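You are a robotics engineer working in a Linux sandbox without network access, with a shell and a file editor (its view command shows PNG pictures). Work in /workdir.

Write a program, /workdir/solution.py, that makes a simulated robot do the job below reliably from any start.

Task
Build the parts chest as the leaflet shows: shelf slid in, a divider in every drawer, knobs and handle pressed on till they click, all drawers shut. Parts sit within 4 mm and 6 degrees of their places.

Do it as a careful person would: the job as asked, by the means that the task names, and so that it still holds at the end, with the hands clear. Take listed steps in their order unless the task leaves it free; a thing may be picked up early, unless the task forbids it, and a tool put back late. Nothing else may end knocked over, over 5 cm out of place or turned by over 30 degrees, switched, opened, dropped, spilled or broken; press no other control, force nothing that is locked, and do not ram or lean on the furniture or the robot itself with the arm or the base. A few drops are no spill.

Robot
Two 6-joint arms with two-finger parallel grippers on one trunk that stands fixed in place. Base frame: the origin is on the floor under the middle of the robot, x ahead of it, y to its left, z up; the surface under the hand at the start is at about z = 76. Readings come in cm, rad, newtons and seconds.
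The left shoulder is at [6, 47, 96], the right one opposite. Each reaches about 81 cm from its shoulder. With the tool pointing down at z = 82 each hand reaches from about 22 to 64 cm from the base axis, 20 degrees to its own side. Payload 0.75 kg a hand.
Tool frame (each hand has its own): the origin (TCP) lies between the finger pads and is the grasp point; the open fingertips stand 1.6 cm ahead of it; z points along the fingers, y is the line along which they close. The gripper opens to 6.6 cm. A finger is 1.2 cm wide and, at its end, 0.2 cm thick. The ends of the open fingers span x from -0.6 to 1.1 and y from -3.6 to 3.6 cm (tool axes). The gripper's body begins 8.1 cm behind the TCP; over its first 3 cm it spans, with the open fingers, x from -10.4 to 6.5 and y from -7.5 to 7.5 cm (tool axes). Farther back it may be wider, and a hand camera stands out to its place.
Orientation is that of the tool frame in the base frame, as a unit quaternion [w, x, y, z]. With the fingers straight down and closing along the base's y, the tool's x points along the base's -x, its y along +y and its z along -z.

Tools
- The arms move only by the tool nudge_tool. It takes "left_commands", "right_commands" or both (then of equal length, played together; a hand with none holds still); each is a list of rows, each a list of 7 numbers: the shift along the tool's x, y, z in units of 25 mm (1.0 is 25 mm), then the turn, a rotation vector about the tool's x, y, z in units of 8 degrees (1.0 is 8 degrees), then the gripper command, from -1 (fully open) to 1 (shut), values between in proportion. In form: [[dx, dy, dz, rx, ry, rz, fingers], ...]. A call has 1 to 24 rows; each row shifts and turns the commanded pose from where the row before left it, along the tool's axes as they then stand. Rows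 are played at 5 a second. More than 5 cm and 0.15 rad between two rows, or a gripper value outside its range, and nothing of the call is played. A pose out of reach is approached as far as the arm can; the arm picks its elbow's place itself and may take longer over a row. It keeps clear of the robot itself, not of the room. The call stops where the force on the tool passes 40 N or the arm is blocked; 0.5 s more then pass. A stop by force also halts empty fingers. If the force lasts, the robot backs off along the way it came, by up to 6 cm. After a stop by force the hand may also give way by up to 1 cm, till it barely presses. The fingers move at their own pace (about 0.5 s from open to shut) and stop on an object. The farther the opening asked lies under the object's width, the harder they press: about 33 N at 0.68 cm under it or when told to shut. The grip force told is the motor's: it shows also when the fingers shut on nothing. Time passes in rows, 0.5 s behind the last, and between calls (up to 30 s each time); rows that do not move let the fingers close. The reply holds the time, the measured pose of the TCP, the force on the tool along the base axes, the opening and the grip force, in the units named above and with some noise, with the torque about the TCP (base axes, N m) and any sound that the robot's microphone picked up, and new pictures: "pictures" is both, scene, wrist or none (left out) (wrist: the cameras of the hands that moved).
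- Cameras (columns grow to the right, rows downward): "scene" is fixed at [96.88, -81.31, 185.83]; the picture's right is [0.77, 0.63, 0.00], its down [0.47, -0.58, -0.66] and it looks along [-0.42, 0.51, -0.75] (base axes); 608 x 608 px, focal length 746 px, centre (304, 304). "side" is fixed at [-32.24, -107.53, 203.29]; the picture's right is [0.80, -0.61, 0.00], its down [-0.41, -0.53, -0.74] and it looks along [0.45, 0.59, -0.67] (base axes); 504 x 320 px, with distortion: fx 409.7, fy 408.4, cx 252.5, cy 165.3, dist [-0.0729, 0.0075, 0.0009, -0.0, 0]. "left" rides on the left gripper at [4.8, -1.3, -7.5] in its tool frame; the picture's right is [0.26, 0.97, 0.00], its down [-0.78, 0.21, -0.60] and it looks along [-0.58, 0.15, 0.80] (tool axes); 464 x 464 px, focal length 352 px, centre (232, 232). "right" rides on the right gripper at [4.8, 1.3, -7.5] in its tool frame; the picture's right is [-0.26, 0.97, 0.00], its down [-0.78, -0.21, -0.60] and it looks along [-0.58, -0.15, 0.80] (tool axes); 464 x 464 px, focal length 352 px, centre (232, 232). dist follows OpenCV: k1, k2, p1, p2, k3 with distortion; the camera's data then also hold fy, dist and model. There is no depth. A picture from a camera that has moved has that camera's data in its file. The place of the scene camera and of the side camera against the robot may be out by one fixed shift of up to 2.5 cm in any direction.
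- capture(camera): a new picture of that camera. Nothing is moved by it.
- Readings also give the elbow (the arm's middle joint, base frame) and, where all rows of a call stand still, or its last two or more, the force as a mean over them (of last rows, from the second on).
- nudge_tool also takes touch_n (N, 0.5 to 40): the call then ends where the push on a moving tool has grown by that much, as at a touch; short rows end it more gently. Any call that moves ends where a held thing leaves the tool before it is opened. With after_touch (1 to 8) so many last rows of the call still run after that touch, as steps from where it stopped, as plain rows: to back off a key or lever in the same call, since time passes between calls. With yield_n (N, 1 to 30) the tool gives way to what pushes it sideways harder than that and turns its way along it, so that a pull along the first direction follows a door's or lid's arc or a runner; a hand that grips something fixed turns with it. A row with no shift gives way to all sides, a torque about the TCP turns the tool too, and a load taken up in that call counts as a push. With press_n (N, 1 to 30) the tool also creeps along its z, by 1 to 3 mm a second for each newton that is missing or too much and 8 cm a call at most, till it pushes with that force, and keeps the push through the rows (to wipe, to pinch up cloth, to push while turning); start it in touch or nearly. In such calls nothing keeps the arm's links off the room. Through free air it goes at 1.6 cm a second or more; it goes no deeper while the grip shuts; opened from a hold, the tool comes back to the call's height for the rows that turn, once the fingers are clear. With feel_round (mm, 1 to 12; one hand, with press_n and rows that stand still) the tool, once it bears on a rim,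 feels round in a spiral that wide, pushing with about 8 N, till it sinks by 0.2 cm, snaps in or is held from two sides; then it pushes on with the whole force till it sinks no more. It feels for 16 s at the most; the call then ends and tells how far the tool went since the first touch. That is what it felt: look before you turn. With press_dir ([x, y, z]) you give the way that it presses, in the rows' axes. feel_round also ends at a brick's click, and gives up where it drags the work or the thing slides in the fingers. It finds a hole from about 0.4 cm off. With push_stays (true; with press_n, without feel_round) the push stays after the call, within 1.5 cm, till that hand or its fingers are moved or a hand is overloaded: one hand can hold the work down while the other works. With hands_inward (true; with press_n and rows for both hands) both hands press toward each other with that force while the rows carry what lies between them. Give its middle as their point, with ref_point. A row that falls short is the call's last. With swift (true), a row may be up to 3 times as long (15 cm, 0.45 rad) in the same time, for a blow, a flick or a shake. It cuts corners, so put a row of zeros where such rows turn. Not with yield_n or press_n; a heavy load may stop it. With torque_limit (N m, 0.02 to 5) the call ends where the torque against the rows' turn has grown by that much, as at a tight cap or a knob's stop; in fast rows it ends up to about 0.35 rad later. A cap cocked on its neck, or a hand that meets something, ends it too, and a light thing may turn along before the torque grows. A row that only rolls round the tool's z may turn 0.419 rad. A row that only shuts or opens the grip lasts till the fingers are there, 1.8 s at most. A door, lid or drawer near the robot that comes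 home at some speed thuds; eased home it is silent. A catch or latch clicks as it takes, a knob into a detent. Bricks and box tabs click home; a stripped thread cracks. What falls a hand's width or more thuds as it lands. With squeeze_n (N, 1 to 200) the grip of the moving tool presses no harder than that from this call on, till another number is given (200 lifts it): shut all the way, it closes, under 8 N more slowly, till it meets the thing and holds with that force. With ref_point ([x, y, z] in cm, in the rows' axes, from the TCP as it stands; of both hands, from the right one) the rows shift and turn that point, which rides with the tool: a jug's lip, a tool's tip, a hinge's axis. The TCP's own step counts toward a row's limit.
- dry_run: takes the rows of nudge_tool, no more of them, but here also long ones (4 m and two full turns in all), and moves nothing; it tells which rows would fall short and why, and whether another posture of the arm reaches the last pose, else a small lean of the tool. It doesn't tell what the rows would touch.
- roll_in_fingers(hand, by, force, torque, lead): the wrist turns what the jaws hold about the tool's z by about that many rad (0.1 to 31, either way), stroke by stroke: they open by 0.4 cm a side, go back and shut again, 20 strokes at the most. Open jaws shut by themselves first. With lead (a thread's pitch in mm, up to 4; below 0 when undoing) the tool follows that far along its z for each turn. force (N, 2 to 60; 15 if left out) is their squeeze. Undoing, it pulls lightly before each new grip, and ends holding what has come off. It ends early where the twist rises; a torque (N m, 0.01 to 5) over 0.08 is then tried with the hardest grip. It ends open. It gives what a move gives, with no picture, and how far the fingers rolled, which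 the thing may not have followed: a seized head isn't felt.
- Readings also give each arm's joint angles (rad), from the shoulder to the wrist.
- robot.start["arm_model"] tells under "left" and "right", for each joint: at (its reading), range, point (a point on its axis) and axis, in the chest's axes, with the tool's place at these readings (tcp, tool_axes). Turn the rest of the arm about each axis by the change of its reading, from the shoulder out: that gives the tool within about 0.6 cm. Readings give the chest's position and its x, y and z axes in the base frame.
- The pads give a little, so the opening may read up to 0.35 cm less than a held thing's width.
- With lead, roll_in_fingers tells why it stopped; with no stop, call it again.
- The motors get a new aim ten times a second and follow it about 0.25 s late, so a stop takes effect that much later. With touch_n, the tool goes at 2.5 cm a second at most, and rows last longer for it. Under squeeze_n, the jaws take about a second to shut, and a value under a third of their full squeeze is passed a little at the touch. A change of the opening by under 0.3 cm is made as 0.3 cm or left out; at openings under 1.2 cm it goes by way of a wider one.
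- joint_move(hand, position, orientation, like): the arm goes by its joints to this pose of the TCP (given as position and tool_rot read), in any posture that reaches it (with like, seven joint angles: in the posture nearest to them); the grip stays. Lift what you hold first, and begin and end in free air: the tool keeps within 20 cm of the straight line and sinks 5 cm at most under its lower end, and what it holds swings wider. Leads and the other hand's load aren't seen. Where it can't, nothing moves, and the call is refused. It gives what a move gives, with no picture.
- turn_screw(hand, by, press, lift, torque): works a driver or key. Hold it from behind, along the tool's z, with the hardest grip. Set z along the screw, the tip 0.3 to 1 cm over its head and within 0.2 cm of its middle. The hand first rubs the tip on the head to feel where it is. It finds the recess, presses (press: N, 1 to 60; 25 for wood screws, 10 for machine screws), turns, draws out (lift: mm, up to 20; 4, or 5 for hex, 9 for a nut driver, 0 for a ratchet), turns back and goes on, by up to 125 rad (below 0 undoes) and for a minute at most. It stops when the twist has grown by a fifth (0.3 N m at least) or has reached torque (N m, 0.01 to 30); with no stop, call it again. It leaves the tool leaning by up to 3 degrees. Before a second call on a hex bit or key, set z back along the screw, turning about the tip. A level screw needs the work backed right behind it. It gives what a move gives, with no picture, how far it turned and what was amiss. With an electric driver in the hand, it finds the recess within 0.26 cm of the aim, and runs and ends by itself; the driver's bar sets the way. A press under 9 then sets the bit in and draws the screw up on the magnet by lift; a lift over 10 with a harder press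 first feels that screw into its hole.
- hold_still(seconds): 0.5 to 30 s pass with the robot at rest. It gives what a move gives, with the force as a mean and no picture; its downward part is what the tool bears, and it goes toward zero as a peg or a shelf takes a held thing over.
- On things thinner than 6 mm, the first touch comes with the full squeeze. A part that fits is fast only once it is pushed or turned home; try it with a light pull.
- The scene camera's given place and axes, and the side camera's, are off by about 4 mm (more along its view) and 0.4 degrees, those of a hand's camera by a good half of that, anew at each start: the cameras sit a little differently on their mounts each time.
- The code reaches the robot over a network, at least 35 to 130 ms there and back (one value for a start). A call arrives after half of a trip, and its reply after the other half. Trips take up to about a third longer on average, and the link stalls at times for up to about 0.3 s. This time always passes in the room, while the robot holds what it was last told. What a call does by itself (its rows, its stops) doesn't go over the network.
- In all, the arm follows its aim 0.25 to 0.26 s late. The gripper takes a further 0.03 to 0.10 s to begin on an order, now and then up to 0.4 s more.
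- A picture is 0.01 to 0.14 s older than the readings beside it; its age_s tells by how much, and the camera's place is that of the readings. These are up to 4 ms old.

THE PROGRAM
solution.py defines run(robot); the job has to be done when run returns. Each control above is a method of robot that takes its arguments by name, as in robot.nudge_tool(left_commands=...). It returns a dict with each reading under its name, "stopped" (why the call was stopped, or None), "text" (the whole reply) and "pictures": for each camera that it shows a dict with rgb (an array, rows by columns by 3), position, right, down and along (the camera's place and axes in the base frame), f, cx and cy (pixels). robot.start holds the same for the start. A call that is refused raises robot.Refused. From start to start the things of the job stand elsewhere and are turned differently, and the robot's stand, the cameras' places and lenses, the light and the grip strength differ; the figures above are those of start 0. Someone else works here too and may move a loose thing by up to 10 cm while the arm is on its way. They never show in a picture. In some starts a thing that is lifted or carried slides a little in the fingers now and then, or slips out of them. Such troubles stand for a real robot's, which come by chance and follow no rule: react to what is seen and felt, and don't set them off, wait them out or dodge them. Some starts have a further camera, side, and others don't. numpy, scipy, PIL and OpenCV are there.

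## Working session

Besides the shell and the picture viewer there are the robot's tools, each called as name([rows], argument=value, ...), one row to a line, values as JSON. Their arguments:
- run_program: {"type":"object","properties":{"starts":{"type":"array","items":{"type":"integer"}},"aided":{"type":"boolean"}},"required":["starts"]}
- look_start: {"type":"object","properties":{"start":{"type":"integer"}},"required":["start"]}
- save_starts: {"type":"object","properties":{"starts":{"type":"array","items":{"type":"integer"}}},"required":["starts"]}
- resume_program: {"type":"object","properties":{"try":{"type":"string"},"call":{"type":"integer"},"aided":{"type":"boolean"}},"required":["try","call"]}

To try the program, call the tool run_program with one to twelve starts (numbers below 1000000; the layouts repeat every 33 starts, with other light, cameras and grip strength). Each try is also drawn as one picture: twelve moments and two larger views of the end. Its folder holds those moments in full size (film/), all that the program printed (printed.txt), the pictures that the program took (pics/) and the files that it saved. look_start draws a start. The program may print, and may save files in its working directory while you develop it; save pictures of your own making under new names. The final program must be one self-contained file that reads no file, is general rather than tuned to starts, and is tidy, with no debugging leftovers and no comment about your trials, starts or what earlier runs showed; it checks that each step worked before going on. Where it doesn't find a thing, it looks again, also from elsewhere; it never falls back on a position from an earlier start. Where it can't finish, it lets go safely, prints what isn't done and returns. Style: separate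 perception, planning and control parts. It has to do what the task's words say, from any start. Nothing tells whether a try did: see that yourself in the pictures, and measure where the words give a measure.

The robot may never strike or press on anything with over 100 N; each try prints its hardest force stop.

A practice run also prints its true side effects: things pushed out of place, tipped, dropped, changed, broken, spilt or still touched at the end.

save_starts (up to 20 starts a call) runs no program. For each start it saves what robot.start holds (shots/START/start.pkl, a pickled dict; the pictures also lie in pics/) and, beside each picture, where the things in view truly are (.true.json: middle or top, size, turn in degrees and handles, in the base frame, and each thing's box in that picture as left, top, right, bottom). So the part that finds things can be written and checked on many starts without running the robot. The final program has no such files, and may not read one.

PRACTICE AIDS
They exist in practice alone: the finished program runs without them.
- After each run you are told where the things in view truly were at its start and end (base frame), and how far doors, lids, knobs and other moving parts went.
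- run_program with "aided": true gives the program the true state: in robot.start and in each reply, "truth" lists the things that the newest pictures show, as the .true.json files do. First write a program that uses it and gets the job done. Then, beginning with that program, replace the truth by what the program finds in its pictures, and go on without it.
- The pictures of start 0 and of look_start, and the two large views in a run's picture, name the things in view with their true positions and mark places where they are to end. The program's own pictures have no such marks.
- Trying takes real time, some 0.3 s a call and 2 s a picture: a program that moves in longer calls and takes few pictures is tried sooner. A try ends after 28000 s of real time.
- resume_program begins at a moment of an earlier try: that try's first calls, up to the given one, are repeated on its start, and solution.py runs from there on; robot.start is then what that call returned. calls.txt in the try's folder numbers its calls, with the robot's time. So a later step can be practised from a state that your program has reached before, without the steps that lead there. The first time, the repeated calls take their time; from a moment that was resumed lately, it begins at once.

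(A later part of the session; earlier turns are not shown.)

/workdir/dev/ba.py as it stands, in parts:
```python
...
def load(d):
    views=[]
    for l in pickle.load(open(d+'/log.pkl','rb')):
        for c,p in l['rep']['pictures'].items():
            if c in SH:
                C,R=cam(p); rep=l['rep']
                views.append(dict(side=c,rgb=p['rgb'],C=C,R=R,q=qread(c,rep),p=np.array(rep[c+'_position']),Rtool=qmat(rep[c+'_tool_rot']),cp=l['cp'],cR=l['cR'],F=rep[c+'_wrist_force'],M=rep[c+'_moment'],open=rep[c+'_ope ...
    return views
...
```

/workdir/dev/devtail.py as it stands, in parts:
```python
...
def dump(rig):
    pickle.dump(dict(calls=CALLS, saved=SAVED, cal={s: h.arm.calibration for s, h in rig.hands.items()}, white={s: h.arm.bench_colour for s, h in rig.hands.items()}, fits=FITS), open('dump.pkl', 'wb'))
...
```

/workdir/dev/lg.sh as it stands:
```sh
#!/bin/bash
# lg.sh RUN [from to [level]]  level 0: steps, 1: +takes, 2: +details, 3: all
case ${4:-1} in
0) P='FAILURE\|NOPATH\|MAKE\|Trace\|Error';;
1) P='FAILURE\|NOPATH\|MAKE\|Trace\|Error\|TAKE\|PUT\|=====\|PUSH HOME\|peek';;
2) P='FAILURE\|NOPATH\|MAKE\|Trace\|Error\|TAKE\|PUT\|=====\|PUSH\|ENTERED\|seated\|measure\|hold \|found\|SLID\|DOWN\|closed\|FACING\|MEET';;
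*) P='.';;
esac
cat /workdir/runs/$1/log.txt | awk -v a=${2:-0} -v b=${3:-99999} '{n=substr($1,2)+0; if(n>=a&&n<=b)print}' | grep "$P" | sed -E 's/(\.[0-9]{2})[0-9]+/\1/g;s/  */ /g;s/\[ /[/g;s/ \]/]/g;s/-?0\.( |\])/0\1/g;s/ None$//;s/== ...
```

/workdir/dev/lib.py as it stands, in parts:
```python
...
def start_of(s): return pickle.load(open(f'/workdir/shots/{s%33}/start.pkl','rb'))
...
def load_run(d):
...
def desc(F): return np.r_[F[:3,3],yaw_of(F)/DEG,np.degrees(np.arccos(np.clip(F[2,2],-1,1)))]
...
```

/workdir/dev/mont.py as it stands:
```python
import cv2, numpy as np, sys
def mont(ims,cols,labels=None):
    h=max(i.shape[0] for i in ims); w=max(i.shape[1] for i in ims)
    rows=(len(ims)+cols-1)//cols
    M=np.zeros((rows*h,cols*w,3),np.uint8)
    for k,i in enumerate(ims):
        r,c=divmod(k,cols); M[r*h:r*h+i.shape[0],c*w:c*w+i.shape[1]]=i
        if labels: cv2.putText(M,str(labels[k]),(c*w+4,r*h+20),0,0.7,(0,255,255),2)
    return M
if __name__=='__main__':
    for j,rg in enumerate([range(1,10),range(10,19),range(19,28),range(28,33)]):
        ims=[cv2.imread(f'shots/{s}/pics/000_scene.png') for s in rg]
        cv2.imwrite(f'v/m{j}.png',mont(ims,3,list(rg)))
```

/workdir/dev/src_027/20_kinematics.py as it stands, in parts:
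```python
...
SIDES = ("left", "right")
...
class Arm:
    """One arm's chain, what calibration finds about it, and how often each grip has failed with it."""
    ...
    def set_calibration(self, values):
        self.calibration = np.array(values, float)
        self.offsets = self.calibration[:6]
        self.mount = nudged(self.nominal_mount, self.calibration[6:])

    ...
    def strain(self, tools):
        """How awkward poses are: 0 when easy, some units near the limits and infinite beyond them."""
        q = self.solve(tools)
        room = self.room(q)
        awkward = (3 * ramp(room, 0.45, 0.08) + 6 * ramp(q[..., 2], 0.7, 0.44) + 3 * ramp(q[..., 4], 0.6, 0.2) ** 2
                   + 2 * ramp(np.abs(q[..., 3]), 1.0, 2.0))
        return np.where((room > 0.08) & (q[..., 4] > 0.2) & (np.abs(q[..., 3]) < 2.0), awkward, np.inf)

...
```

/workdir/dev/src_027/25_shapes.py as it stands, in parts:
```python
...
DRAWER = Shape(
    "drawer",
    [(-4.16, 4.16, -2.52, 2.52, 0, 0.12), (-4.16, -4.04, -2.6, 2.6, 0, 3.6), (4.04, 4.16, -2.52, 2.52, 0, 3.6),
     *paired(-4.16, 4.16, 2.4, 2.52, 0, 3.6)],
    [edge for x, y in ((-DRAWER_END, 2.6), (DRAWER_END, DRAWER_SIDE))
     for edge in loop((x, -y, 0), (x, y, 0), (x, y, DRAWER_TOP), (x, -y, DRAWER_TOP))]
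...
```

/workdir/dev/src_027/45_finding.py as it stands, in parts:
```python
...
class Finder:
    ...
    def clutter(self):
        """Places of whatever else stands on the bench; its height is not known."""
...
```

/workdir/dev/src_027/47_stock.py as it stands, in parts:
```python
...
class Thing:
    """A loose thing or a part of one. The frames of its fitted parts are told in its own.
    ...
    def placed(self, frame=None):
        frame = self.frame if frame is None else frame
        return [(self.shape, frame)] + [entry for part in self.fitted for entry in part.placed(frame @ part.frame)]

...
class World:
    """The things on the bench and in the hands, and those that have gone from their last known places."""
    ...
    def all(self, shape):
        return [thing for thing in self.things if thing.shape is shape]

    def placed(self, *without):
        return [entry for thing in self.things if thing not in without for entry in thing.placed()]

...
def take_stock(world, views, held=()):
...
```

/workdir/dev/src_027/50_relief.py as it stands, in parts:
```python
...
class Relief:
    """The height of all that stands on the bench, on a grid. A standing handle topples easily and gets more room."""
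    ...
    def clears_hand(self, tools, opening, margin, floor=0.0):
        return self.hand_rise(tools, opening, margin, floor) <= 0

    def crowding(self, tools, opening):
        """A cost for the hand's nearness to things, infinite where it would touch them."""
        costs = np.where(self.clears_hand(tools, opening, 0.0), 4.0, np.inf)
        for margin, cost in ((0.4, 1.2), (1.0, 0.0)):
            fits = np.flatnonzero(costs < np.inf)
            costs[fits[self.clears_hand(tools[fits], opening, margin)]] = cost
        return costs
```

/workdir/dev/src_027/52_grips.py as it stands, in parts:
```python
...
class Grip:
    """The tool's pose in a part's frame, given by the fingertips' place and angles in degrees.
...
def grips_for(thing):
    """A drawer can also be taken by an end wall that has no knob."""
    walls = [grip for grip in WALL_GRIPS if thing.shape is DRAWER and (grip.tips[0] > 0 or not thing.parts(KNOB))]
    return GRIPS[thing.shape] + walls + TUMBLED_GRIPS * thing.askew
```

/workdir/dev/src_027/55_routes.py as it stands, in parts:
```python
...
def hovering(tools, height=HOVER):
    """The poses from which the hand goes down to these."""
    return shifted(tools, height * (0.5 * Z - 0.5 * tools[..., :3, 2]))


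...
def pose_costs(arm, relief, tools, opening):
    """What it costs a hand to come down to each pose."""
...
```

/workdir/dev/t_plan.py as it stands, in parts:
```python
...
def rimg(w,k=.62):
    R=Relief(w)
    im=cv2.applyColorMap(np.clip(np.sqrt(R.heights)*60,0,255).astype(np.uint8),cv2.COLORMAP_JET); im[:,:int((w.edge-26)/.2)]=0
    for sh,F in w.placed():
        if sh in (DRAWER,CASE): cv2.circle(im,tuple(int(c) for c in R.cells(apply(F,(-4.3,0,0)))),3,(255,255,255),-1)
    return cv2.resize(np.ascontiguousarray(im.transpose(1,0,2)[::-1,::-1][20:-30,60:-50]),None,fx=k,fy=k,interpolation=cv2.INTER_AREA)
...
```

View /workdir/v/a.png

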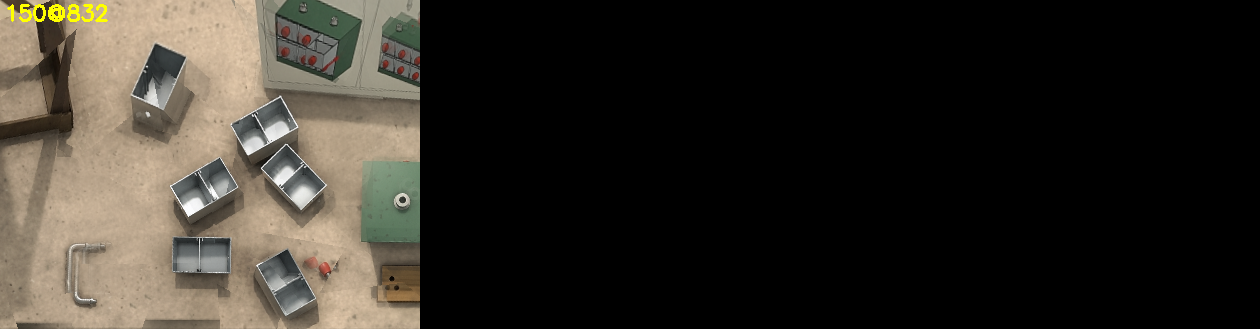

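```bash
cd /workdir/dev; cat src/47*; cat src/20*; W=170 ./lg.sh 027_start150 0 700 1 | head -90
```

```text
# ---------------------------------------------------------------------------
# Perception: keeping stock of what stands where
# ---------------------------------------------------------------------------

STOCK = {LEAFLET: 1, CASE: 1, LONG_STRIP: 1, RACK: 1, SHORT_STRIP: 1,
         DIVIDER: 6, DRAWER: 6, SHELF: 1, REST: 1, KNOB: 6, HANDLE: 1}
PARTS = (CASE, SHELF, DIVIDER, KNOB, DRAWER, HANDLE)
UPRIGHT = math.cos(3 * DEG)


class Thing:
    """A loose thing or a part of one. The frames of its fitted parts are told in its own.

    A shelf is shaken if its case has been carried since it was first home.
    """

    def __init__(self, shape):
        self.shape, self.frame, self.fitted = shape, np.eye(4), []
        self.seat, self.home, self.shaken, self.setbacks = None, False, False, 0

    def placed(self, frame=None):
        frame = self.frame if frame is None else frame
        return [(self.shape, frame)] + [entry for part in self.fitted for entry in part.placed(frame @ part.frame)]

    @property
    def look(self):
        """The shape that it shows. Drawers have too much play in their bays to serve as marks of the case."""
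        whole = self.shape
        for part in self.fitted:
            whole = whole.joined(part.look, part.frame[:3, 3], part.home and part.shape not in (DRAWER, HANDLE))
        return whole

    def parts(self, shape):
        return [part for part in self.fitted if part.shape is shape]

    @property
    def askew(self):
        return self.shape is DRAWER and bool(self.frame[2, 2] < UPRIGHT)

    @property
    def radius(self):
        return float(np.linalg.norm(self.shape.high[:2]))

    @property
    def underside(self):
        return np.vstack([apply(seat, shape.underside) for shape, seat in self.placed(np.eye(4))
                          if shape is self.shape or shape is KNOB])


class World:
    """The things on the bench and in the hands, and those that have gone from their last known places."""

    def __init__(self):
        self.things, self.lost = [], []
        self.edge, self.clutter, self.blind = None, np.zeros((0, 2)), np.zeros((0, 2))

    def all(self, shape):
        return [thing for thing in self.things if thing.shape is shape]

    def placed(self, *without):
        return [entry for thing in self.things if thing not in without for entry in thing.placed()]

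    def lacking(self, shape):
        entries = self.placed() + [entry for thing in self.lost for entry in thing.placed()[1:]]
        return STOCK[shape] - sum(entry[0] is shape for entry in entries)

    def lose(self, thing):
        if thing in self.things:
            self.things.remove(thing)
            self.lost.append(thing)

    def regain(self, thing):
        self.lost.remove(thing)
        self.things.append(thing)

    def nearest_lost(self, shape, frame):
        """The distance to the nearest lost thing of a shape, and that thing."""
        return min(((distance(thing.frame, frame), thing) for thing in self.lost if thing.shape is shape),
                   key=lambda entry: entry[0], default=(math.inf, None))

    def fit(self, part, target, seat, short=0 * Z):
        self.things.remove(part)
        part.seat, part.frame = seat, shifted(seat, short)
        part.home, part.shaken = not np.any(short), False
        target.fitted.append(part)

    def unfit(self, part, target):
        target.fitted.remove(part)
        part.frame = target.frame @ part.frame
        self.lost.append(part)


def confirm_things(world, finder, held):
    """Sharpens the poses of the things that the views bear out, and loses those that they deny."""
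    for thing in [thing for thing in world.things if thing not in held]:
        frame, support, count = finder.fit(thing.look, thing.frame, level_ways(0.2, 2 * DEG))
        if thing.shape is KNOB and 0.55 < support < 0.85:
            frame, support, count = refit_knob((frame, support, count), frame, nearest_views(finder.views, frame, 3),
                                               level_ways(0.15, 7 * DEG), finder.blockers(frame))
        log("confirm", thing.shape.name, dd(thing.frame, frame), round(support, 2), count)
        if count >= 12 and support < (0.7 if thing.shape is DRAWER else 0.55):
            world.lose(thing)
        elif count >= 12:
            thing.frame = finder.faced(thing, frame, 6) if thing.shape in (CASE, DRAWER) and not thing.parts(SHELF) else frame


def search_things(world, finder, shape):
    """Finds those that are lacking of a shape; each is taken for the lost one that was nearest."""
    frames = finder.find(shape, world.lacking(shape))
    for frame in sorted(frames, key=lambda found: world.nearest_lost(shape, found)[0]):
        known = world.nearest_lost(shape, frame)[1]
        thing = known or Thing(shape)
        if shape in (CASE, DRAWER):
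            frame = finder.faced(thing, frame, 100 if thing.parts(SHELF) else 6 if known or shape is DRAWER else 0)
        log("found", shape.name, desc(frame), known and dd(known.frame, frame))
        thing.frame = frame
        for divider in thing.parts(DIVIDER):
            divider.home &= frame[2, 2] > 0.7
        if known:
            world.lost.remove(known)
        world.things.append(thing)


def take_stock(world, views, held=()):
    finder = Finder(views, world)
    world.edge = world.edge or finder.bench_edge()
    confirm_things(world, finder, held)
    for shape in STOCK:
        if world.lacking(shape) > 0:
            search_things(world, finder, shape)
        for thing in [thing for thing in world.lost if thing.shape is shape and shape not in PARTS]:
            world.regain(thing)
    if not held:
        world.clutter = finder.clutter()
        world.blind = finder.blind_spots() if any(map(world.lacking, PARTS)) else np.zeros((0, 2))
# ---------------------------------------------------------------------------
# Kinematics
# ---------------------------------------------------------------------------

SIDES = ("left", "right")
UPPER_ARM = np.array([5.955, 0.0, 30.0])
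FOREARM = 30.0
HAND_LENGTH = 19.98
FULL_OPENING = 6.6
JOINT_LOW = np.array([-3.0, -1.75, 0.36, -2.98, -1.78, -2.98])
JOINT_HIGH = np.array([3.0, 1.19, 3.0, 2.98, 2.14, 2.98])

# Sections of a finger from its tip back: z, least and most x, inner and outer y beyond half the opening
FINGER = np.array([(1.6, -0.1, 0.88, 0.0, 0.12), (-3.3, -1.85, 1.9, 0.5, 2.3), (-4.0, -2.15, 2.6, 0.55, 2.6),
                   (-4.7, -2.5, 2.9, 0.6, 2.8), (-5.7, -2.9, 2.8, 0.6, 2.8), (-7.7, -2.2, 2.2, 0.6, 2.8)])
FINGERTIP = np.array([0.4, 0.0, 1.58])
# Centres of the balls that cover the gripper's rail, cameras, motor and wrist
BALL_RADIUS = 1.5
BALLS = np.array([(x, y, -9.1) for x in (-2.4, 0.8) for y in np.linspace(-6.3, 6.3, 6)]
                 + [(x, side * y, z) for side in (1, -1) for x, y, z in (
                     (5.3, 1.5, -8.7), (3.2, 1.5, -9.5), (-5.5, 1.8, -10.9), (-8.0, 1.8, -10.9), (-10.6, 1.8, -10.9),
                     (-10.6, 1.8, -13.0), (-2.7, 1.8, -15.5), (0.7, 1.8, -12.5), (0.7, 1.8, -15.5),
                     (-2.3, 2.3, -20.0), (2.3, 2.3, -20.0))])


@functools.lru_cache
def finger_points(opening):
    """Points along the fingers' outer edges."""
    depths = np.array([1.6, 0.7, -0.4, -1.7, -3.3, -4.7, -6.2])
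    low, high, _, outer = (np.interp(-depths, -FINGER[:, 0], column) for column in FINGER.T[1:])
    return np.vstack([np.c_[x, side * (opening / 2 + outer), depths] for x in (low, high) for side in (1, -1)])


def finger_corners(section, opening, side):
    z, low, high, inner, outer = section
    return np.array([(x, side * (opening / 2 + y), z) for x in (low, high) for y in (inner, outer)])


class Arm:
    """One arm's chain, what calibration finds about it, and how often each grip has failed with it."""

    def __init__(self, side, start):
        self.side = side
        self.sign = 1.0 if side == "left" else -1.0
        shoulder = np.array(start["arm_model"][side]["point"][1], float)
        self.shoulder = np.round(shoulder + start["chest position"], 1)
        self.joint_signs = np.array([-self.sign, 1, 1, -self.sign, 1, -self.sign])
        along = unit([-0.577, 0.1527 * self.sign, 0.8024])
        right = unit(np.cross(along, Z) * self.sign) * self.sign
        self.nominal_mount = pose((4.77, -1.26 * self.sign, -7.505),
                                  np.c_[right, np.cross(along, right), along])
        self.set_calibration(np.zeros(12))
        self.bench_colour = np.ones(3)
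        self.setbacks = collections.Counter()

    def set_calibration(self, values):
        self.calibration = np.array(values, float)
        self.offsets = self.calibration[:6]
        self.mount = nudged(self.nominal_mount, self.calibration[6:])

    def chain(self, q):
        """The tool's pose, the joints' axes and a point on each axis."""
        base = rot_z(q[0])
        elbow = self.shoulder + base @ rot_y(q[1]) @ UPPER_ARM
        forearm = base @ rot_y(q[1] + q[2])
        wrist = elbow + forearm[:, 2] * FOREARM
        rolled = forearm @ rot_z(q[3])
        hand = rolled @ rot_y(q[4])
        axes = np.array([Z, base[:, 1], base[:, 1], forearm[:, 2], rolled[:, 1], hand[:, 2]])
        points = np.array([self.shoulder, self.shoulder, elbow, wrist, wrist, wrist])
        return pose(wrist + hand[:, 2] * HAND_LENGTH, hand @ rot_z(q[5])), axes, points

    def forward(self, q):
        return self.chain(q)[0]

    def jacobian(self, q, point=None):
        tool, axes, points = self.chain(q)
        point = tool[:3, 3] if point is None else point
        return np.vstack([cross(axes, point - points).T, axes.T])

    def solve(self, tools):
        """Joint angles, with the wrist bent downward, for any array of poses; NaN where out of reach."""
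        wrist = tools[..., :3, 3] - HAND_LENGTH * tools[..., :3, 2] - self.shoulder
        radius, height = np.hypot(wrist[..., 0], wrist[..., 1]), wrist[..., 2]
        upper, crank = math.hypot(UPPER_ARM[0], UPPER_ARM[2]), math.atan2(UPPER_ARM[0], UPPER_ARM[2])
        cosine = (radius ** 2 + height ** 2 - upper ** 2 - FOREARM ** 2) / (2 * upper * FOREARM)
        bend = np.arccos(np.where(np.abs(cosine) <= 1, cosine, np.nan))
        swing = np.arctan2(wrist[..., 1], wrist[..., 0])
        slope = np.arctan2(radius, height) - np.arctan2(FOREARM * np.sin(bend), upper + FOREARM * cosine) + bend
        outward = np.cos(swing)[..., None] * tools[..., 0, :3] + np.sin(swing)[..., None] * tools[..., 1, :3]
        across = np.cos(swing)[..., None] * tools[..., 1, :3] - np.sin(swing)[..., None] * tools[..., 0, :3]
        along = np.sin(slope)[..., None] * outward + np.cos(slope)[..., None] * tools[..., 2, :3]
        below = np.cos(slope) * outward[..., 2] - np.sin(slope) * tools[..., 2, 2]
        return np.stack([swing, slope - bend - crank, bend + crank, np.arctan2(across[..., 2], below),
                         np.arccos(np.clip(along[..., 2], -1, 1)), np.arctan2(along[..., 1], -along[..., 0])], -1)

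    def room(self, q):
        """How far the joint that is nearest to a limit is from it."""
        motors = q - self.offsets
        return np.nan_to_num(np.minimum(motors - JOINT_LOW, JOINT_HIGH - motors).min(-1), nan=-1)

    def strain(self, tools):
        """How awkward poses are: 0 when easy, some units near the limits and infinite beyond them."""
        q = self.solve(tools)
        room = self.room(q)
        awkward = (3 * ramp(room, 0.45, 0.08) + 6 * ramp(q[..., 2], 0.7, 0.44) + 3 * ramp(q[..., 4], 0.6, 0.2) ** 2
                   + 2 * ramp(np.abs(q[..., 3]), 1.0, 2.0))
        return np.where((room > 0.08) & (q[..., 4] > 0.2) & (np.abs(q[..., 3]) < 2.0), awkward, np.inf)

    def glides(self, tools):
        """Whether the joints can follow a chain of poses without a jump."""
        q = self.solve(tools)
        return np.all(self.room(q[1:]) > 0.02) and np.all(np.abs(np.diff(q, axis=0)) < 0.5) and np.all(q[1:, 4] > 0.1)

    def headroom(self, tools, radius=59.6):
        """How far each pose can be raised before it is too far from the shoulder."""
        wrist = tools[..., :3, 3] - HAND_LENGTH * tools[..., :3, 2] - self.shoulder
        return np.sqrt(np.maximum(radius ** 2 - wrist[..., 0] ** 2 - wrist[..., 1] ** 2, 0)) - wrist[..., 2]

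    def within_reach(self, tool, radius=59.2):
        """The pose, drawn level toward the shoulder if it is too far from it."""
        wrist = tool[:3, 3] - HAND_LENGTH * tool[:3, 2] - self.shoulder
        excess = math.hypot(wrist[0], wrist[1]) - math.sqrt(max(radius ** 2 - wrist[2] ** 2, 0))
        return shifted(tool, -max(excess, 0) * unit(wrist * (1, 1, 0)))

    def motor_angles(self, reply):
        """The joint readings, sharpened with the finer readings of the tool and the elbow."""
        q = np.array(reply[self.side + "_joint angles"], float)[[0, 1, 3, 4, 5, 6]] * self.joint_signs
        tool, axes, points = self.chain(q)
        told = pose(reply[self.side + "_position"], quaternion_matrix(reply[self.side + "_tool_rot"]))
        elbow = np.zeros((3, 6))
        elbow[:, :2] = cross(axes[:2], points[2] - points[:2]).T
        rows = np.vstack([self.jacobian(q), elbow, np.eye(6)])
        misses = np.r_[difference(tool, told), reply[self.side + "_elbow"] - points[2], np.zeros(6)]
        weights = 1 / np.repeat([0.01, 0.001, 0.02, 0.0006, 0.0006], 3)
        return q + np.linalg.lstsq(rows * weights[:, None], misses * weights, rcond=None)[0]
22 = fitting a shelf cpu9 w65
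22 MAKE ROOM for case drawer
22 TAKE drawer left [4.1 -1. 2.5] -90 25 0.0 [52.5 19.46 76. -2.14 0]
35 PUT drawer [61.55 38. 76. 150 0]
44 MAKE ROOM for case knob
44 TAKE knob right [-1.36 0 -0.28] 180 40 0.0 [49.22 -6.84 76.8 -163.18 0]
58 PUT knob [37.55 -18. 76.8 -60 0]
65 TAKE knob right [-1.1 0 -0.6] 0 0 0.0 [36.71 -16.24 76.8 119.48 0]
67 MAKE WAY drawer
67 TAKE drawer left [1. 0 1.4] 0 40 0.0 [41.8 21.04 76. 15.18 0]
80 PUT drawer [55.55 48. 76. -60 0]
89 TAKE case left [0 -4. 10.07] 90.0 20 0.0 [50.81 6.01 76. -176.53 0]
100 PUT case [51.55 20 76. -90 0]
108 MAKE WAY handle
108 TAKE handle left [1.75 -4. 0.26] 0 25.0 0.0 [40.48 8.6 76.62 151.24 93.5]
125 PUT handle [43.55 51.45 76.62 90 93.5]
132 TAKE case left [0 4. 10.07] 0.0 20 0.0 [51.88 19.9 76. -90.74 0]
149 PUT case [51.55 4. 76. 0 0]
157 TAKE shelf right [-2.7 -2.79 0.48] 0 25 0 [68.03 -33.12 77.06 2.79 8.]
220 = pushing a shelf home cpu74 w361
220 PUSH HOME shelf left 0 36 0.0 0.0
227 PUSH HOME shelf left 0 36 0.0 0.0
228 = fitting a divider cpu75 w368
228 MAKE ROOM for drawer knob
228 TAKE knob left [-1.36 0 -0.28] 180 40 0.0 [43.71 -6.57 76.8 144.47 0]
240 PUT knob [43.55 18. 76.8 -150 0]
248 TAKE drawer left [-2.6 0 1.4] 0 25 0.0 [56.56 29.7 76. 1.39 0]
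255 PUT drawer [45.55 -8. 76. -30 0]
265 TAKE divider right [0 0 2.1] -90 15 0.0 [53.06 -29.87 76.8 91.76 0]
297 = fitting a divider cpu88 w450
297 TAKE drawer left [-2.6 0 1.4] 0 42 0.0 [45.56 -7.77 75.96 -28.34 0.16]
307 PUT drawer [41.55 24. 76. -150 0]
316 TAKE drawer left [2.6 0 1.4] 180 42 0.0 [42.16 34.13 76. 3.6 0]
324 PUT drawer [45.55 -8. 76. 150 0]
333 TAKE divider right [0 0 2.1] -90 15 0.0 [52.92 -26.7 76.8 91.6 0]
370 = fitting a divider cpu92 w530
370 TAKE drawer left [2.6 0 1.4] 180 42 0.0 [45.29 -7.69 75.98 151.59 0.18]
382 PUT drawer [51.55 24. 76. 90 0]
391 TAKE drawer left [2.6 0 1.4] 180 25 0.0 [61.7 38.41 76. 150.58 0]
399 PUT drawer [45.55 -8. 76. 150 0]
408 TAKE divider right [0 0 2.1] -90 15 0.0 [52.81 -23.48 76.8 92.31 0]
447 = fitting a divider cpu96 w605
447 TAKE drawer left [2.6 0 1.4] 180 42 0.0 [45.53 -7.67 75.96 150.63 0.18]
456 PUT drawer [63.55 28. 76. 120 0]
465 TAKE drawer left [0 0 1.4] 0 0 0.0 [45.44 44.22 76. -12.16 0]
476 PUT drawer [45.55 44. 76. -120 0]
484 TAKE drawer left [2.6 0 1.4] 180 42 0.0 [45.7 44.02 76. -120.23 0]
494 PUT drawer [45.55 -8. 76. 150 0]
503 TAKE divider right [0 0 2.1] -90 15 0.0 [52.72 -20.24 76.8 91.91 0]
535 = fitting a divider cpu103 w702
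535 TAKE drawer left [2.6 0 1.4] 180 42 0.0 [45.14 -7.78 75.97 150.82 0.2]
543 PUT drawer [45.55 36. 76. 90 0]
552 TAKE drawer left [-2.6 0 1.4] 0 42 0.0 [55.71 48.09 76. -59.38 0]
561 PUT drawer [45.55 -8. 76. -30 0]
563 FAILURE stopped in row 6 (left hand): the held thing left the tool; the commanded pose is now the measured one fit_divider>shift>carry>put>travel_and_look>travel>go>f
589 = setting a drawer upright cpu111 w780
589 TAKE drawer left [0 0 3.4] 180 0 0.0 [57.19 36.67 78.6 -167.9 90]
600 PUT drawer [46.45 27.56 78.6 150 90]
608 TAKE drawer left [4.1 1. 2.5] 90 45 0.0 [46.48 27.56 78.47 149.86 90.33]
613 FAILURE stopped in row 1 (left hand): the force on the tool passed its limit at 48 N (the readings are from after the stop); the commanded pose is now the measured on
640 = setting a drawer upright cpu116 w855
640 TAKE drawer left [4.1 1. 2.5] 90 45 0.0 [46.64 27.83 78.36 146.91 90.03]
644 FAILURE stopped in row 1 (left hand): the force on the tool passed its limit at 44 N (the readings are from after the stop); the commanded pose is now the measured on
671 = setting a drawer upright cpu119 w904
671 TAKE drawer left [4.1 1. 2.5] 90 45 0.0 [46.7 28.19 78.38 141.33 90.12]
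675 FAILURE stopped in row 1 (left hand): the force on the tool passed its limit at 49 N (the readings are from after the stop); the commanded pose is now the measured on
```

```bash
cd /workdir/dev; cat > t_w.py <<'E'
from t_plan import *
import lib
def world_at(a):
    """world rebuilt from the tour nearest a call (no memory of fitted parts)"""
    r,c=a.split('@'); D,arms,V=load_run('/workdir/runs/'+r)
    cs=sorted({v.call for v in V['tour']},key=lambda k:abs(k-int(c)))[0]; W=[v for v in V['tour'] if v.call==cs]
    w=World(); take_stock(w,W); return w,arms
def show(w):
    for t in w.things: print(t.shape.name,desc(t.frame).round(1),end='; ')
    print()
E
python3 - <<'E'
from t_w import *
import lib
lib.log=lambda *a:None
w0,arms=world_at('027_start150@0'); show(w0)
w,arms=world_at('027_start150@832'); show(w)
pickle.dump(([(s.name,T) for s,T in w.placed()],w.edge,w.clutter,{k:a.calibration for k,a in arms.items()},w.blind),open('/tmp/w150.pkl','wb'))
d=max(w.all(DRAWER),key=lambda t:t.frame[0,3]); R=Relief(w,d)
for g in grips_for(d):
    T=(d.frame@g.approach)[None]; a=arms['left']
    print(g.tips,g.yaw,g.pitch,a.strain(T),a.strain(hovering(T)),R.crowding(T,g.opening),R.clears_hand(hovering(T),g.opening,.4))
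cv2.imwrite('../v/a.png',mont([rimg(w0),rimg(w)],2))
E
grep -i "drawer" ../runs/027_start150/printed.txt | head -20 | cut -c1-200
```

```text
leaflet [70.2  6.8 76.  -4.3 22. ]; case [  50.8    6.    76.  -176.5    0. ]; long strip [ 43.1 -23.5  76.   -0.1   0. ]; rack [ 53.  -21.8  76.    2.    0. ]; short strip [41.5  5.  76.  -0.1  0. ]; divider [ 52.6 -14.   76.8  92.1   0. ]; divider [ 52.8 -20.2  76.8  92.    0. ]; divider [ 52.8 -23.5  76.8  91.7   0. ]; divider [ 53.  -29.9  76.8  91.8   0. ]; divider [ 52.9 -26.7  76.8  91.9   0. ]; divider [ 52.6 -17.   76.8  91.9   0. ]; drawer [52.5 19.5 76.  -2.1  0. ]; drawer [ 71.   42.2  76.  -23.4   0. ]; drawer [42.2 34.1 76.   2.8  0. ]; drawer [ 45.5  44.2  76.  -11.9   0. ]; drawer [56.6 29.7 76.   1.1  0. ]; drawer [41.8 21.  76.  15.2  0. ]; shelf [ 68.  -33.1  77.1   2.8   8. ]; rest [ 63.6 -23.5  76.  -10.    0. ]; knob [  48.4  -39.3   76.8 -176.1    0. ]; knob [  49.2   -6.8   76.8 -163.2    0. ]; knob [ 43.8  -6.5  76.8 142.8   0. ]; knob [ 54.  -38.   76.8  81.5   0. ]; knob [ 37.4  -7.1  76.8 172.6   0. ]; knob [ 59.1   7.5  76.8 106.9   0. ]; handle [ 40.5   8.6  76.6 151.2  93.5]; 
leaflet [70.2  6.8 76.  -4.3 22. ]; case [51.6  4.  76.  -1.2  0. ]; long strip [ 41.5 -26.   76.    6.5   0. ]; rack [ 52.9 -22.7  76.   -0.3   0. ]; short strip [41.6  4.9 76.  -0.7  0. ]; divider [ 52.7 -17.8  76.8  89.8   0. ]; divider [ 53.  -14.7  76.8  89.    0. ]; divider [ 53.  -21.1  76.8  89.6   0. ]; divider [ 52.8 -30.9  76.8  90.5   0. ]; drawer [56.7 22.9 76.  44.   0. ]; drawer [ 55.2  35.7  76.  -59.2   0. ]; drawer [ 71.   42.2  76.  -23.7   0. ]; drawer [45.5 36.1 76.  88.9  0. ]; drawer [ 63.9  27.2  76.  118.9   0. ]; drawer [  41.7   24.    76.  -150.6    0. ]; shelf [ 80.8 -46.6  78.7   0.5  19.2]; rest [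 64.  -23.5  76.   -5.    0. ]; knob [  48.4  -39.3   76.8 -175.8    0. ]; knob [ 54.  -38.   76.8  81.4   0. ]; knob [ 37.4  -7.1  76.8 172.9   0. ]; knob [ 37.6 -17.7  76.8 -61.1   0. ]; knob [  43.9   18.1   76.8 -149.9    0. ]; knob [60.3  7.8 76.8 75.7  0. ]; handle [43.2 51.5 76.6 87.9 93.5]; 
[2.3 0.  1.4] 0 -20 [inf] [inf] [0.] [ True]
[2.3 0.  1.4] 0 0 [inf] [inf] [0.] [ True]
[0.  0.  1.4] 0 0 [inf] [inf] [0.] [ True]
[0.5 0.  1.4] 0 20 [inf] [2.8] [0.] [ True]
[1.  0.  1.4] 0 40 [1.84] [0.98] [1.2] [False]
[-2.6  0.   1.4] 0 25 [1.39] [0.73] [4.] [False]
[-2.6  0.   1.4] 0 42 [1.61] [0.75] [inf] [False]
[2.3 0.  2.4] 0 -20 [inf] [inf] [0.] [ True]
[2.3 0.  2.4] 0 0 [inf] [inf] [0.] [ True]
[0.  0.  2.4] 0 0 [inf] [inf] [0.] [ True]
[0.5 0.  2.4] 0 20 [inf] [3.03] [0.] [ True]
[1.  0.  2.4] 0 40 [1.61] [0.77] [1.2] [False]
[-2.6  0.   2.4] 0 25 [1.25] [0.61] [4.] [False]
[-2.6  0.   2.4] 0 42 [1.34] [0.65] [inf] [False]
[-2.3  0.   1.4] 180 -20 [1.72] [1.54] [inf] [False]
[-2.3  0.   1.4] 180 0 [inf] [inf] [0.] [ True]
[-0.   0.   1.4] 180 0 [inf] [inf] [0.] [ True]
[-0.5  0.   1.4] 180 20 [inf] [inf] [0.] [ True]
[-1.   0.   1.4] 180 40 [inf] [inf] [0.] [ True]
[2.6 0.  1.4] 180 25 [inf] [inf] [0.] [ True]
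[2.6 0.  1.4] 180 42 [inf] [inf] [0.] [ True]
[-2.3  0.   2.4] 180 -20 [1.59] [1.58] [inf] [False]
[-2.3  0.   2.4] 180 0 [inf] [inf] [0.] [ True]
[-0.   0.   2.4] 180 0 [inf] [inf] [0.] [ True]
[-0.5  0.   2.4] 180 20 [inf] [inf] [0.] [ True]
[-1.   0.   2.4] 180 40 [inf] [inf] [0.] [ True]
[2.6 0.  2.4] 180 25 [inf] [inf] [0.] [ True]
[2.6 0.  2.4] 180 42 [inf] [inf] [0.] [ True]
[-4.1 -1.   2.5] -90 0 [inf] [inf] [0.] [ True]
[-4.1 -1.   2.5] -90 25 [inf] [inf] [inf] [False]
[-4.1 -1.   2.5] -90 45 [inf] [inf] [inf] [False]
[-4.1  1.   2.5] 90 0 [inf] [inf] [inf] [False]
[-4.1  1.   2.5] 90 25 [inf] [4.12] [0.] [ True]
[-4.1  1.   2.5] 90 45 [inf] [2.52] [1.2] [ True]
[ 4.1 -1.   2.5] -90 0 [inf] [inf] [0.] [ True]
[ 4.1 -1.   2.5] -90 25 [inf] [inf] [0.] [ True]
[ 4.1 -1.   2.5] -90 45 [inf] [inf] [inf] [False]
[4.1 1.  2.5] 90 0 [inf] [inf] [inf] [False]
[4.1 1.  2.5] 90 25 [inf] [inf] [0.] [ True]
[4.1 1.  2.5] 90 45 [inf] [inf] [0.] [ True]
```

View /workdir/v/a.png

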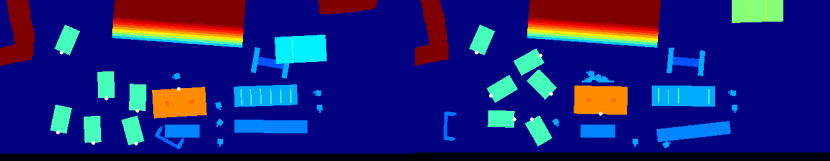

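```bash
cd /workdir/dev; cat src/45*
```

```text
# ---------------------------------------------------------------------------
# Perception: finding things by their colour in charts of the bench
# ---------------------------------------------------------------------------

WHOLE_BENCH = np.array([(30.0, -76.0), (86.0, 68.0)])


class Chart:
    """Several views laid over each other on a level grid; columns run along x and rows along y."""

    def __init__(self, views, area=WHOLE_BENCH, cell=0.35):
        self.views, self.corner, self.cell = views, np.array(area[0], float), cell
        self.size = tuple(int(count) for count in (area[1] - self.corner) / cell)
        self.places = self.corner + cell * np.stack(np.meshgrid(*map(np.arange, self.size)), -1)

    def cell_at(self, frame):
        return tuple(np.round((frame[:2, 3] - self.corner) / self.cell).astype(int)[::-1])

    def share(self, stuff, height, prior=0.0):
        """How far the views agree that each cell at a height shows a stuff, and the weight of those views."""
        total, weight = np.zeros((2, *self.size[::-1]), np.float32)
        for view in self.views:
            homography = view.level_homography(self.corner, self.cell, TABLE_Z + height)
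            columns, rows = (np.arange(count, dtype=np.float32) for count in self.size)
            depth = (homography[2, 0] * columns + homography[2, 2]).astype(np.float32) \
                + (homography[2, 1] * rows).astype(np.float32)[:, None]
            usable = view.clear if stuff == "green" else view.clear & (view.stuffs["green"] < 128)
            layers = warp(cv2.merge([view.stuffs[stuff] * usable, usable * 255]), homography, self.size)
            sharpness = np.where(depth > 1, 30 / np.maximum(depth, 18), 0) ** 3 / 255
            total += sharpness * layers[..., 0]
            weight += sharpness * layers[..., 1]
        return (total + 0.15 * prior) / (weight + 0.15), weight

    def covered(self, outline):
        cells = np.round((np.asarray(outline)[:, :2] - self.corner) / self.cell * 16).astype(np.int32)
        return cv2.fillConvexPoly(np.zeros(self.size[::-1], np.uint8), cv2.convexHull(cells), 1, shift=4) > 0

    def stencil(self, rectangles, yaw, radius):
        image = np.zeros((2 * radius + 1,) * 2, np.uint8)
        for x0, x1, y0, y1 in rectangles:
            corners = np.array([(x0, y0), (x1, y0), (x1, y1), (x0, y1)]) @ rot_z(yaw)[:2, :2].T
            cv2.fillConvexPoly(image, np.round((corners / self.cell + radius) * 16).astype(np.int32), 255, shift=4)
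        return image.astype(np.float32)

    def matches(self, share, inside, around, yaws, apart, most, least=0.3):
        """The best poses and scores of a pattern that has the stuff inside and none around it."""
        radius = int(np.max(np.hypot(*np.abs(np.array(around)).reshape(-1, 2, 2).max(2).T)) / self.cell) + 2
        best, turned = np.full(share.shape, -1, np.float32), np.zeros(share.shape)
        for yaw in yaws:
            core = self.stencil(inside, yaw, radius)
            rim = np.maximum(self.stencil(around, yaw, radius) - cv2.dilate(core, None), 0)
            score = cv2.filter2D(share, -1, core / core.sum() - rim / rim.sum(), borderType=cv2.BORDER_CONSTANT)
            turned[score > best] = yaw
            best = np.maximum(best, score)
        found = []
        while len(found) < most and best.max() > least:
            cell = np.unravel_index(best.argmax(), best.shape)
            found.append((flat_pose(*self.places[cell], turned[cell]), float(best[cell])))
            best[np.linalg.norm(self.places - self.places[cell], axis=2) < apart] = -1
        return found

    def slabs(self, share, shape, most, least=0.3, rim=1.2, step=7.5):
        """Poses and scores of patches with a shape's outline."""
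        x, y = shape.high[:2] - self.cell / 2
        return self.matches(share, [(-x, x, -y, y)], [(-x - rim, x + rim, -y - rim, y + rim)],
                            np.arange(-90, 90, step) * DEG, 1.8 * min(x, y), most, least)


def around(frame, reach):
    return frame[:2, 3] + np.array([[-reach], [reach]])


def nearest_views(views, frame, count):
    """The views that show a place, the closest first."""
    showing = [view for view in views if view.shows(frame[:3, 3] + Z)]
    return sorted(showing, key=lambda view: np.linalg.norm(view.camera[:3, 3] - frame[:3, 3]))[:count]


def footprint(shape, frame, margin=0.0):
    bounds = zip(shape.low - margin, shape.high + margin)
    return apply(frame, list(itertools.product(*bounds)))[:, :2]


def facing_evidence(thing, frame, views, others):
    """By how many pieces of edge the pictures bear out the marks of the front better than at the other end."""
    marks, chance = (CASE_MARKS, 0.68) if thing.shape is CASE else (DRAWER_MARKS, 0.4)
    for part in thing.parts(DIVIDER) + thing.parts(KNOB):
        marks = marks.joined(part.shape, part.frame[:3, 3])

    def evidence(candidate):
        support, count = edge_support(marks, candidate, views, thing.placed(candidate) + others)
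        return (support - chance) * count
    return evidence(frame) - evidence(turned(frame))


def best_fits(fits, least, most=1, middle=0 * Z, apart=1.3):
    """The frames of the best supported fits whose middles lie apart."""
    frames = []
    for frame, support, count in sorted(fits, key=lambda fit: 2 / (fit[2] + 1) - fit[1]):
        if support > least and count >= 12 and all(distance(frame @ pose(middle), other @ pose(middle)) > apart for other in frames):
            frames.append(frame)
    return frames[:most]


def aim_knob(views, middle):
    """The fit of a knob that lies on its side near a place: the red body, and the way its steel pin points."""
    chart = Chart(views, around(pose(middle), 2.6), 0.1)
    red, steel = (chart.share(stuff, middle[2] - TABLE_Z)[0] for stuff in ("red", "steel"))
    centre = middle[:2]
    for reach in (1.6, 1.2):
        weights = red ** 4 * (np.linalg.norm(chart.places - centre, axis=2) < reach) + 1e-9
        centre = np.tensordot(weights, chart.places, 2) / weights.sum()
    offsets = chart.places - centre
    pin = steel ** 2 * (np.abs(np.linalg.norm(offsets, axis=2) - 1.3) < 0.3)
    bearings = np.arctan2(offsets[..., 1], offsets[..., 0])
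    yaws = np.arange(0, 360, 6) * DEG
    scores = np.array([np.sum(pin * np.exp(12 * np.cos(bearings - yaw) - 12)) for yaw in yaws])
    peaks = np.flatnonzero((scores >= np.roll(scores, 1)) & (scores >= np.roll(scores, -1)))
    fits = [fit_edges(KNOB, flat_pose(*centre, yaws[peak], middle[2]) @ pose(X * KNOB_LENGTH / 2),
                      views[:3], level_ways(0.12, 7 * DEG), count=160)
            for peak in sorted(peaks, key=lambda index: -scores[index])[:3]]
    return max(fits, key=lambda fit: fit[1])


def refit_knob(fit, frame, views, ways, others=()):
    """A poor fit of a knob, or a clearly better one in which it has turned or rolled from its frame."""
    middle = frame @ pose(-X * KNOB_LENGTH / 2)
    starts = [turned(middle, yaw * DEG) @ pose(X * KNOB_LENGTH / 2) for yaw in range(30, 360, 30)]
    starts.append(aim_knob(views, middle[:3, 3])[0])
    best = max((fit_edges(KNOB, start, views, ways, others, count=160) for start in starts), key=lambda other: other[1])
    return best if best[1] > fit[1] + 0.06 else fit


class Finder:
    """Searches views of the bench for things, leaving out the places of those that are known."""

    def __init__(self, views, world):
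        self.views, self.world, self.chart = views, world, Chart(views)
        self.workspace = self.chart.places[..., 0] < 75

    @property
    def known(self):
        return self.world.placed()

    def find(self, shape, most):
        searches = {LEAFLET: self.leaflet, CASE: self.case, DRAWER: self.drawers, SHELF: self.shelf, REST: self.rest,
                    HANDLE: self.handle, KNOB: self.knobs, DIVIDER: self.dividers}
        return searches[shape](most) if shape in searches else self.plank(shape)

    def share(self, stuff, height, without=(), margin=0.8, prior=0.0):
        """A stuff's share in the chart, blank under the leaflet and under known things of some shapes."""
        share = self.chart.share(stuff, height, prior)[0]
        for shape, frame in self.known:
            if shape is LEAFLET:
                share[self.chart.covered(apply(frame, [(x, y, 0) for x in (1, 40) for y in (-24, 24)]))] = 0
            elif shape in without:
                share[self.chart.covered(footprint(shape, frame, margin))] = 0
        return share

    def blockers(self, frame):
        return [entry for entry in self.known if entry[0] in (CASE, DRAWER) and distance(entry[1], frame) > 1.5]

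    def fit(self, shape, frame, ways, count=4, rounds=(1.0, 0.25)):
        views = nearest_views(self.views, frame @ pose(shape.middle), count)
        return fit_edges(shape, frame, views, ways, self.blockers(frame), rounds)

    def faced(self, thing, frame, habit):
        """The frame, turned round if its front shows at the other end; habit favours the way the thing faced."""
        views = self.views if thing.shape is CASE else nearest_views(self.views, frame, 4)
        evidence = facing_evidence(thing, frame, views, self.blockers(frame))
        return frame if evidence + habit * frame[:3, 0] @ thing.frame[:3, 0] > 0 else turned(frame)

    def leaflet(self, most):
        share = 1 - self.share("bench", 0.3, prior=0.3) ** 0.5
        found = self.chart.matches(share, [(0, 7, -20.5, 20.5)], [(-4, 7, -25, 25)], np.arange(-30, 31, 3) * DEG, 30, most)
        return [fit_edges(LEAFLET, flat @ pose(axes=rot_y(LEAFLET_LEAN)), self.views, level_ways(0.7, 1.5 * DEG))[0]
                for flat, _ in found]

    def case(self, most):
        found = self.chart.slabs(self.share("green", CASE_TOP, prior=0.6) ** 3, CASE, most)
        return best_fits([self.fit(CASE, flat, level_ways(0.5, 3 * DEG), 8) for flat, _ in found], 0.45)

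    def drawers(self, most):
        """Only if too few show upright are other attitudes tried."""
        def patches(outline):
            share = self.share("steel", outline.high[2], (CASE, DRAWER, SHELF, RACK), 0.3) ** 1.5
            return [flat for flat, _ in self.chart.slabs(share * self.workspace, outline, most + 4, rim=0.9)]

        level, flats = level_ways(0.3, 4 * DEG), patches(DRAWER)
        fits = [self.fit(DRAWER, flat, level) for flat in flats]
        if len(best_fits(fits, 0.85, most)) < most:
            ways = level + tilting_ways(0.15, 4 * DEG)
            others = [self.fit(DRAWER, flat @ slant, ways, rounds=(1.0, 0.5, 0.2))
                      for flat, fit in zip(flats, fits) if 0.35 < fit[1] < 0.85 for slant in SLANTS]
            others += [self.fit(DRAWER, flat @ frame, level, rounds=(1.5, 0.6, 0.2))
                       for frame, outline in TUMBLES for flat in patches(outline)[:most + 1]]
            log("drawers", [(desc(f), round(s, 2), c) for f, s, c in sorted(fits + others, key=lambda fit: -fit[1])[:4]])
            fits += [(frame, support - 0.05, count) for frame, support, count in others]
        return best_fits(fits, 0.66, most, DRAWER.middle, 3.3)

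    def shelf(self, most):
        """The shelf may lie on the bench, on its rest or aslant with one edge on each."""
        ways = level_ways(0.4, 3 * DEG) + tilting_ways(0.3, 4 * DEG)
        starts = [pose(Z * 0.2), pose(Z * 1.6)] + [pose(Z * height, rotation(sign * tilt * DEG * axis)) for sign in (1, -1)
                                                  for height, tilt, axis in ((0.9, 11, Y), (1.5, 20, Y), (1.0, 7, X))]
        return best_fits([self.fit(SHELF, flat @ start, ways, rounds=(1.0, 0.5, 0.2)) for start in starts for flat, _ in
                          self.chart.slabs(self.share("steel", 1.2, (CASE, DRAWER, RACK)), SHELF, most)], 0.55)

    def handle(self, most):
        """The handle lies on its side or stands on its pins."""
        fits, bar = [], (-0.2, 0.2, -3.2, 3.2)
        for stance, bars in ((HANDLE_LYING, [bar, (0.5, 2.6, 3.8, 4.2), (0.5, 2.6, -4.2, -3.8)]), (HANDLE_STANDING, [bar])):
            share = np.sqrt(self.share("steel", apply(stance, Z * BAR_Z)[2], (CASE, DRAWER, SHELF, RACK), 0.5))
            wide = cv2.morphologyEx(share, cv2.MORPH_OPEN, np.ones((int(2.2 / self.chart.cell),) * 2))
            share[self.chart.places[..., 0] < self.world.edge] = 0
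            found = self.chart.matches(np.maximum(share - wide, 0), bars, [(-1.5, bars[-1][1] + 1.5, -5.4, 5.4)],
                                       np.arange(0, 360, 7.5) * DEG, 3, 3, 0.3)
            fits += [self.fit(HANDLE, flat @ stance, level_ways(0.25, 4 * DEG), 6) for flat, _ in found]
        log("handles", [(desc(f), round(s, 2), c) for f, s, c in fits if s > 0.6])
        return best_fits([fit for fit in fits if apply(fit[0], Z * BAR_Z)[0] > self.world.edge + 1], 0.68, most)

    def knobs(self, most):
        """A knob lies on the bench or on one of the strips."""
        raised = np.any([np.zeros(self.chart.size[::-1], bool)] + [
            self.chart.covered(footprint(*entry)) for entry in self.known if entry[0] in (LONG_STRIP, SHORT_STRIP)], 0)
        heights = KNOB_RADIUS + raised * LONG_STRIP.high[2]
        share = sum(self.share("red", height, (KNOB,), 0.2) * (heights == height) for height in np.unique(heights))
        found = self.chart.matches(share, [(-0.5, 0.5, -0.5, 0.5)], [(-2.2, 2.2, -2.2, 2.2)], [0.0], 1.6, most, 0.4)
        return [aim_knob(nearest_views(self.views, flat, 4), flat[:3, 3] + Z * heights[self.chart.cell_at(flat)])[0]
                for flat, _ in found]

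    def dividers(self, most):
        """The dividers stand in the slots of the rack."""
        taken = [frame for shape, frame in self.known if shape is DIVIDER]
        slots = [rack @ slot for shape, rack in self.known if shape is RACK for slot in SLOTS]
        return best_fits([self.fit(DIVIDER, slot, level_ways(0.1, 1 * DEG)) for slot in slots
                          if all(distance(slot, frame) > 1.6 for frame in taken)], 0.5, most)

    def woodwork(self):
        share = np.sqrt(self.share("wood", 1.3, (LONG_STRIP, RACK, SHORT_STRIP), 1.2, prior=0.1))
        return share * (self.chart.places[..., 1] < 30)

    def plank(self, shape):
        share = self.woodwork()
        if shape is RACK:
            share = cv2.morphologyEx(share, cv2.MORPH_CLOSE, np.ones((4, 4)))
        return [self.fit(shape, flat, level_ways(0.3, 2 * DEG))[0] for flat, _ in self.chart.slabs(share, shape, 1, step=4)]

    def rest(self, most):
        """If the rest does not show, it is under the shelf that lies raised."""
        rails = [(-3.8, 3.8, 4.4, 5.7), (-3.8, 3.8, -5.7, -4.4), (-1, 1, -4.4, 4.4)]
        found = self.chart.matches(self.woodwork(), rails, [(-5, 5, -7, 7)], np.arange(-90, 90, 5) * DEG, 9, most, 0.25)
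        hidden = [along_bench(flat_pose(0, 0, 0), shelf.frame) for shelf in self.world.all(SHELF)
                  if shelf.frame[2, 3] > TABLE_Z + 0.6]
        return [flat for flat, _ in found] or hidden

    def bench_edge(self):
        """The x at which the bench begins."""
        profile = np.percentile(self.chart.share("bench", 0, prior=0.5)[0], 70, axis=0)
        xs = self.chart.places[0, :, 0]
        return float(np.max(xs[(profile < 0.8) & (xs < 44)], initial=xs[0])) + self.chart.cell

    def clutter(self):
        """Places of whatever else stands on the bench; its height is not known."""
        chart = self.chart
        share, weight = chart.share("bench", 1.0, prior=0.5)
        foreign = (share < 0.3) & (weight > 0.2) & (chart.places[..., 0] > self.world.edge + 8)
        for shape, frame in self.known:
            foreign &= ~chart.covered(footprint(shape, frame, 3.5))
            if shape is LEAFLET:
                foreign &= ~chart.covered(apply(frame, [(x, y, 0) for x in (1, 40) for y in (-24, 24)]))
        _, labels, sizes, _ = cv2.connectedComponentsWithStats(foreign.astype(np.uint8))
        return chart.places[foreign & (sizes[labels, cv2.CC_STAT_AREA] * chart.cell ** 2 > 25)]

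    def blind_spots(self):
        """Places beside the case that it hides from all the views."""
        chart = self.chart
        blind = chart.share("red", KNOB_RADIUS)[1] < 0.25
        return np.vstack([np.zeros((0, 2))] + [
            chart.places[blind & chart.covered(footprint(CASE, frame, 9)) & ~chart.covered(footprint(CASE, frame, 1.2))]
            for shape, frame in self.known if shape is CASE])
```

```bash
cd /workdir/dev; cat >> t_w.py <<'E'
def load_w(f,start):
    T,e,c,cal,b=pickle.load(open(f,'rb'))
    arms={k:Arm(k,start_of(start)) for k in SIDES}
    for k in arms: arms[k].set_calibration(cal[k])
    w=World(); w.edge,w.clutter=e,c
    for n,F in T: w.things.append(Thing(SHAPES[n])); w.things[-1].frame=F
    return w,arms
E
python3 - <<'E'
from t_w import *
w,arms=load_w('/tmp/w150.pkl',150)
d=max(w.all(DRAWER),key=lambda t:t.frame[0,3]); R=Relief(w,d); a=arms['left']
for z in (1.4,2.4):
  for x in (-2.6,-1.5,-.5,.5,1.5,2.3):
    print(z,x,[ (p,round(float(pose_costs(a,R,(d.frame@Grip((x,0,z),0,p,5.1,6.2).approach)[None],6.2)[0]),1)) for p in (10,15,20,25,30,35,40)])
print(w.clutter[(w.clutter[:,1]>40)&(w.clutter[:,0]<72)].min(0))
E
```

```text
1.4 -2.6 [(10, inf), (15, 3.6), (20, inf), (25, inf), (30, inf), (35, inf), (40, inf)]
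1.4 -1.5 [(10, inf), (15, 3.9), (20, 2.2), (25, 2.9), (30, inf), (35, inf), (40, inf)]
1.4 -0.5 [(10, inf), (15, inf), (20, 2.6), (25, 2.0), (30, 2.8), (35, inf), (40, inf)]
1.4 0.5 [(10, inf), (15, inf), (20, inf), (25, 2.4), (30, 1.9), (35, 2.8), (40, inf)]
1.4 1.5 [(10, inf), (15, inf), (20, inf), (25, 2.8), (30, 2.3), (35, 1.9), (40, 1.9)]
1.4 2.3 [(10, inf), (15, inf), (20, inf), (25, inf), (30, 2.6), (35, 2.1), (40, 2.0)]
2.4 -2.6 [(10, inf), (15, 3.5), (20, inf), (25, inf), (30, inf), (35, inf), (40, inf)]
2.4 -1.5 [(10, inf), (15, 4.0), (20, 2.1), (25, 2.8), (30, inf), (35, inf), (40, inf)]
2.4 -0.5 [(10, inf), (15, inf), (20, 2.5), (25, 1.9), (30, 2.7), (35, inf), (40, inf)]
2.4 0.5 [(10, inf), (15, inf), (20, inf), (25, 2.3), (30, 1.8), (35, 2.7), (40, inf)]
2.4 1.5 [(10, inf), (15, inf), (20, inf), (25, 2.7), (30, 2.1), (35, 1.7), (40, 1.7)]
2.4 2.3 [(10, inf), (15, inf), (20, inf), (25, inf), (30, 2.4), (35, 2.0), (40, 1.8)]
[63.95 54.55]
```

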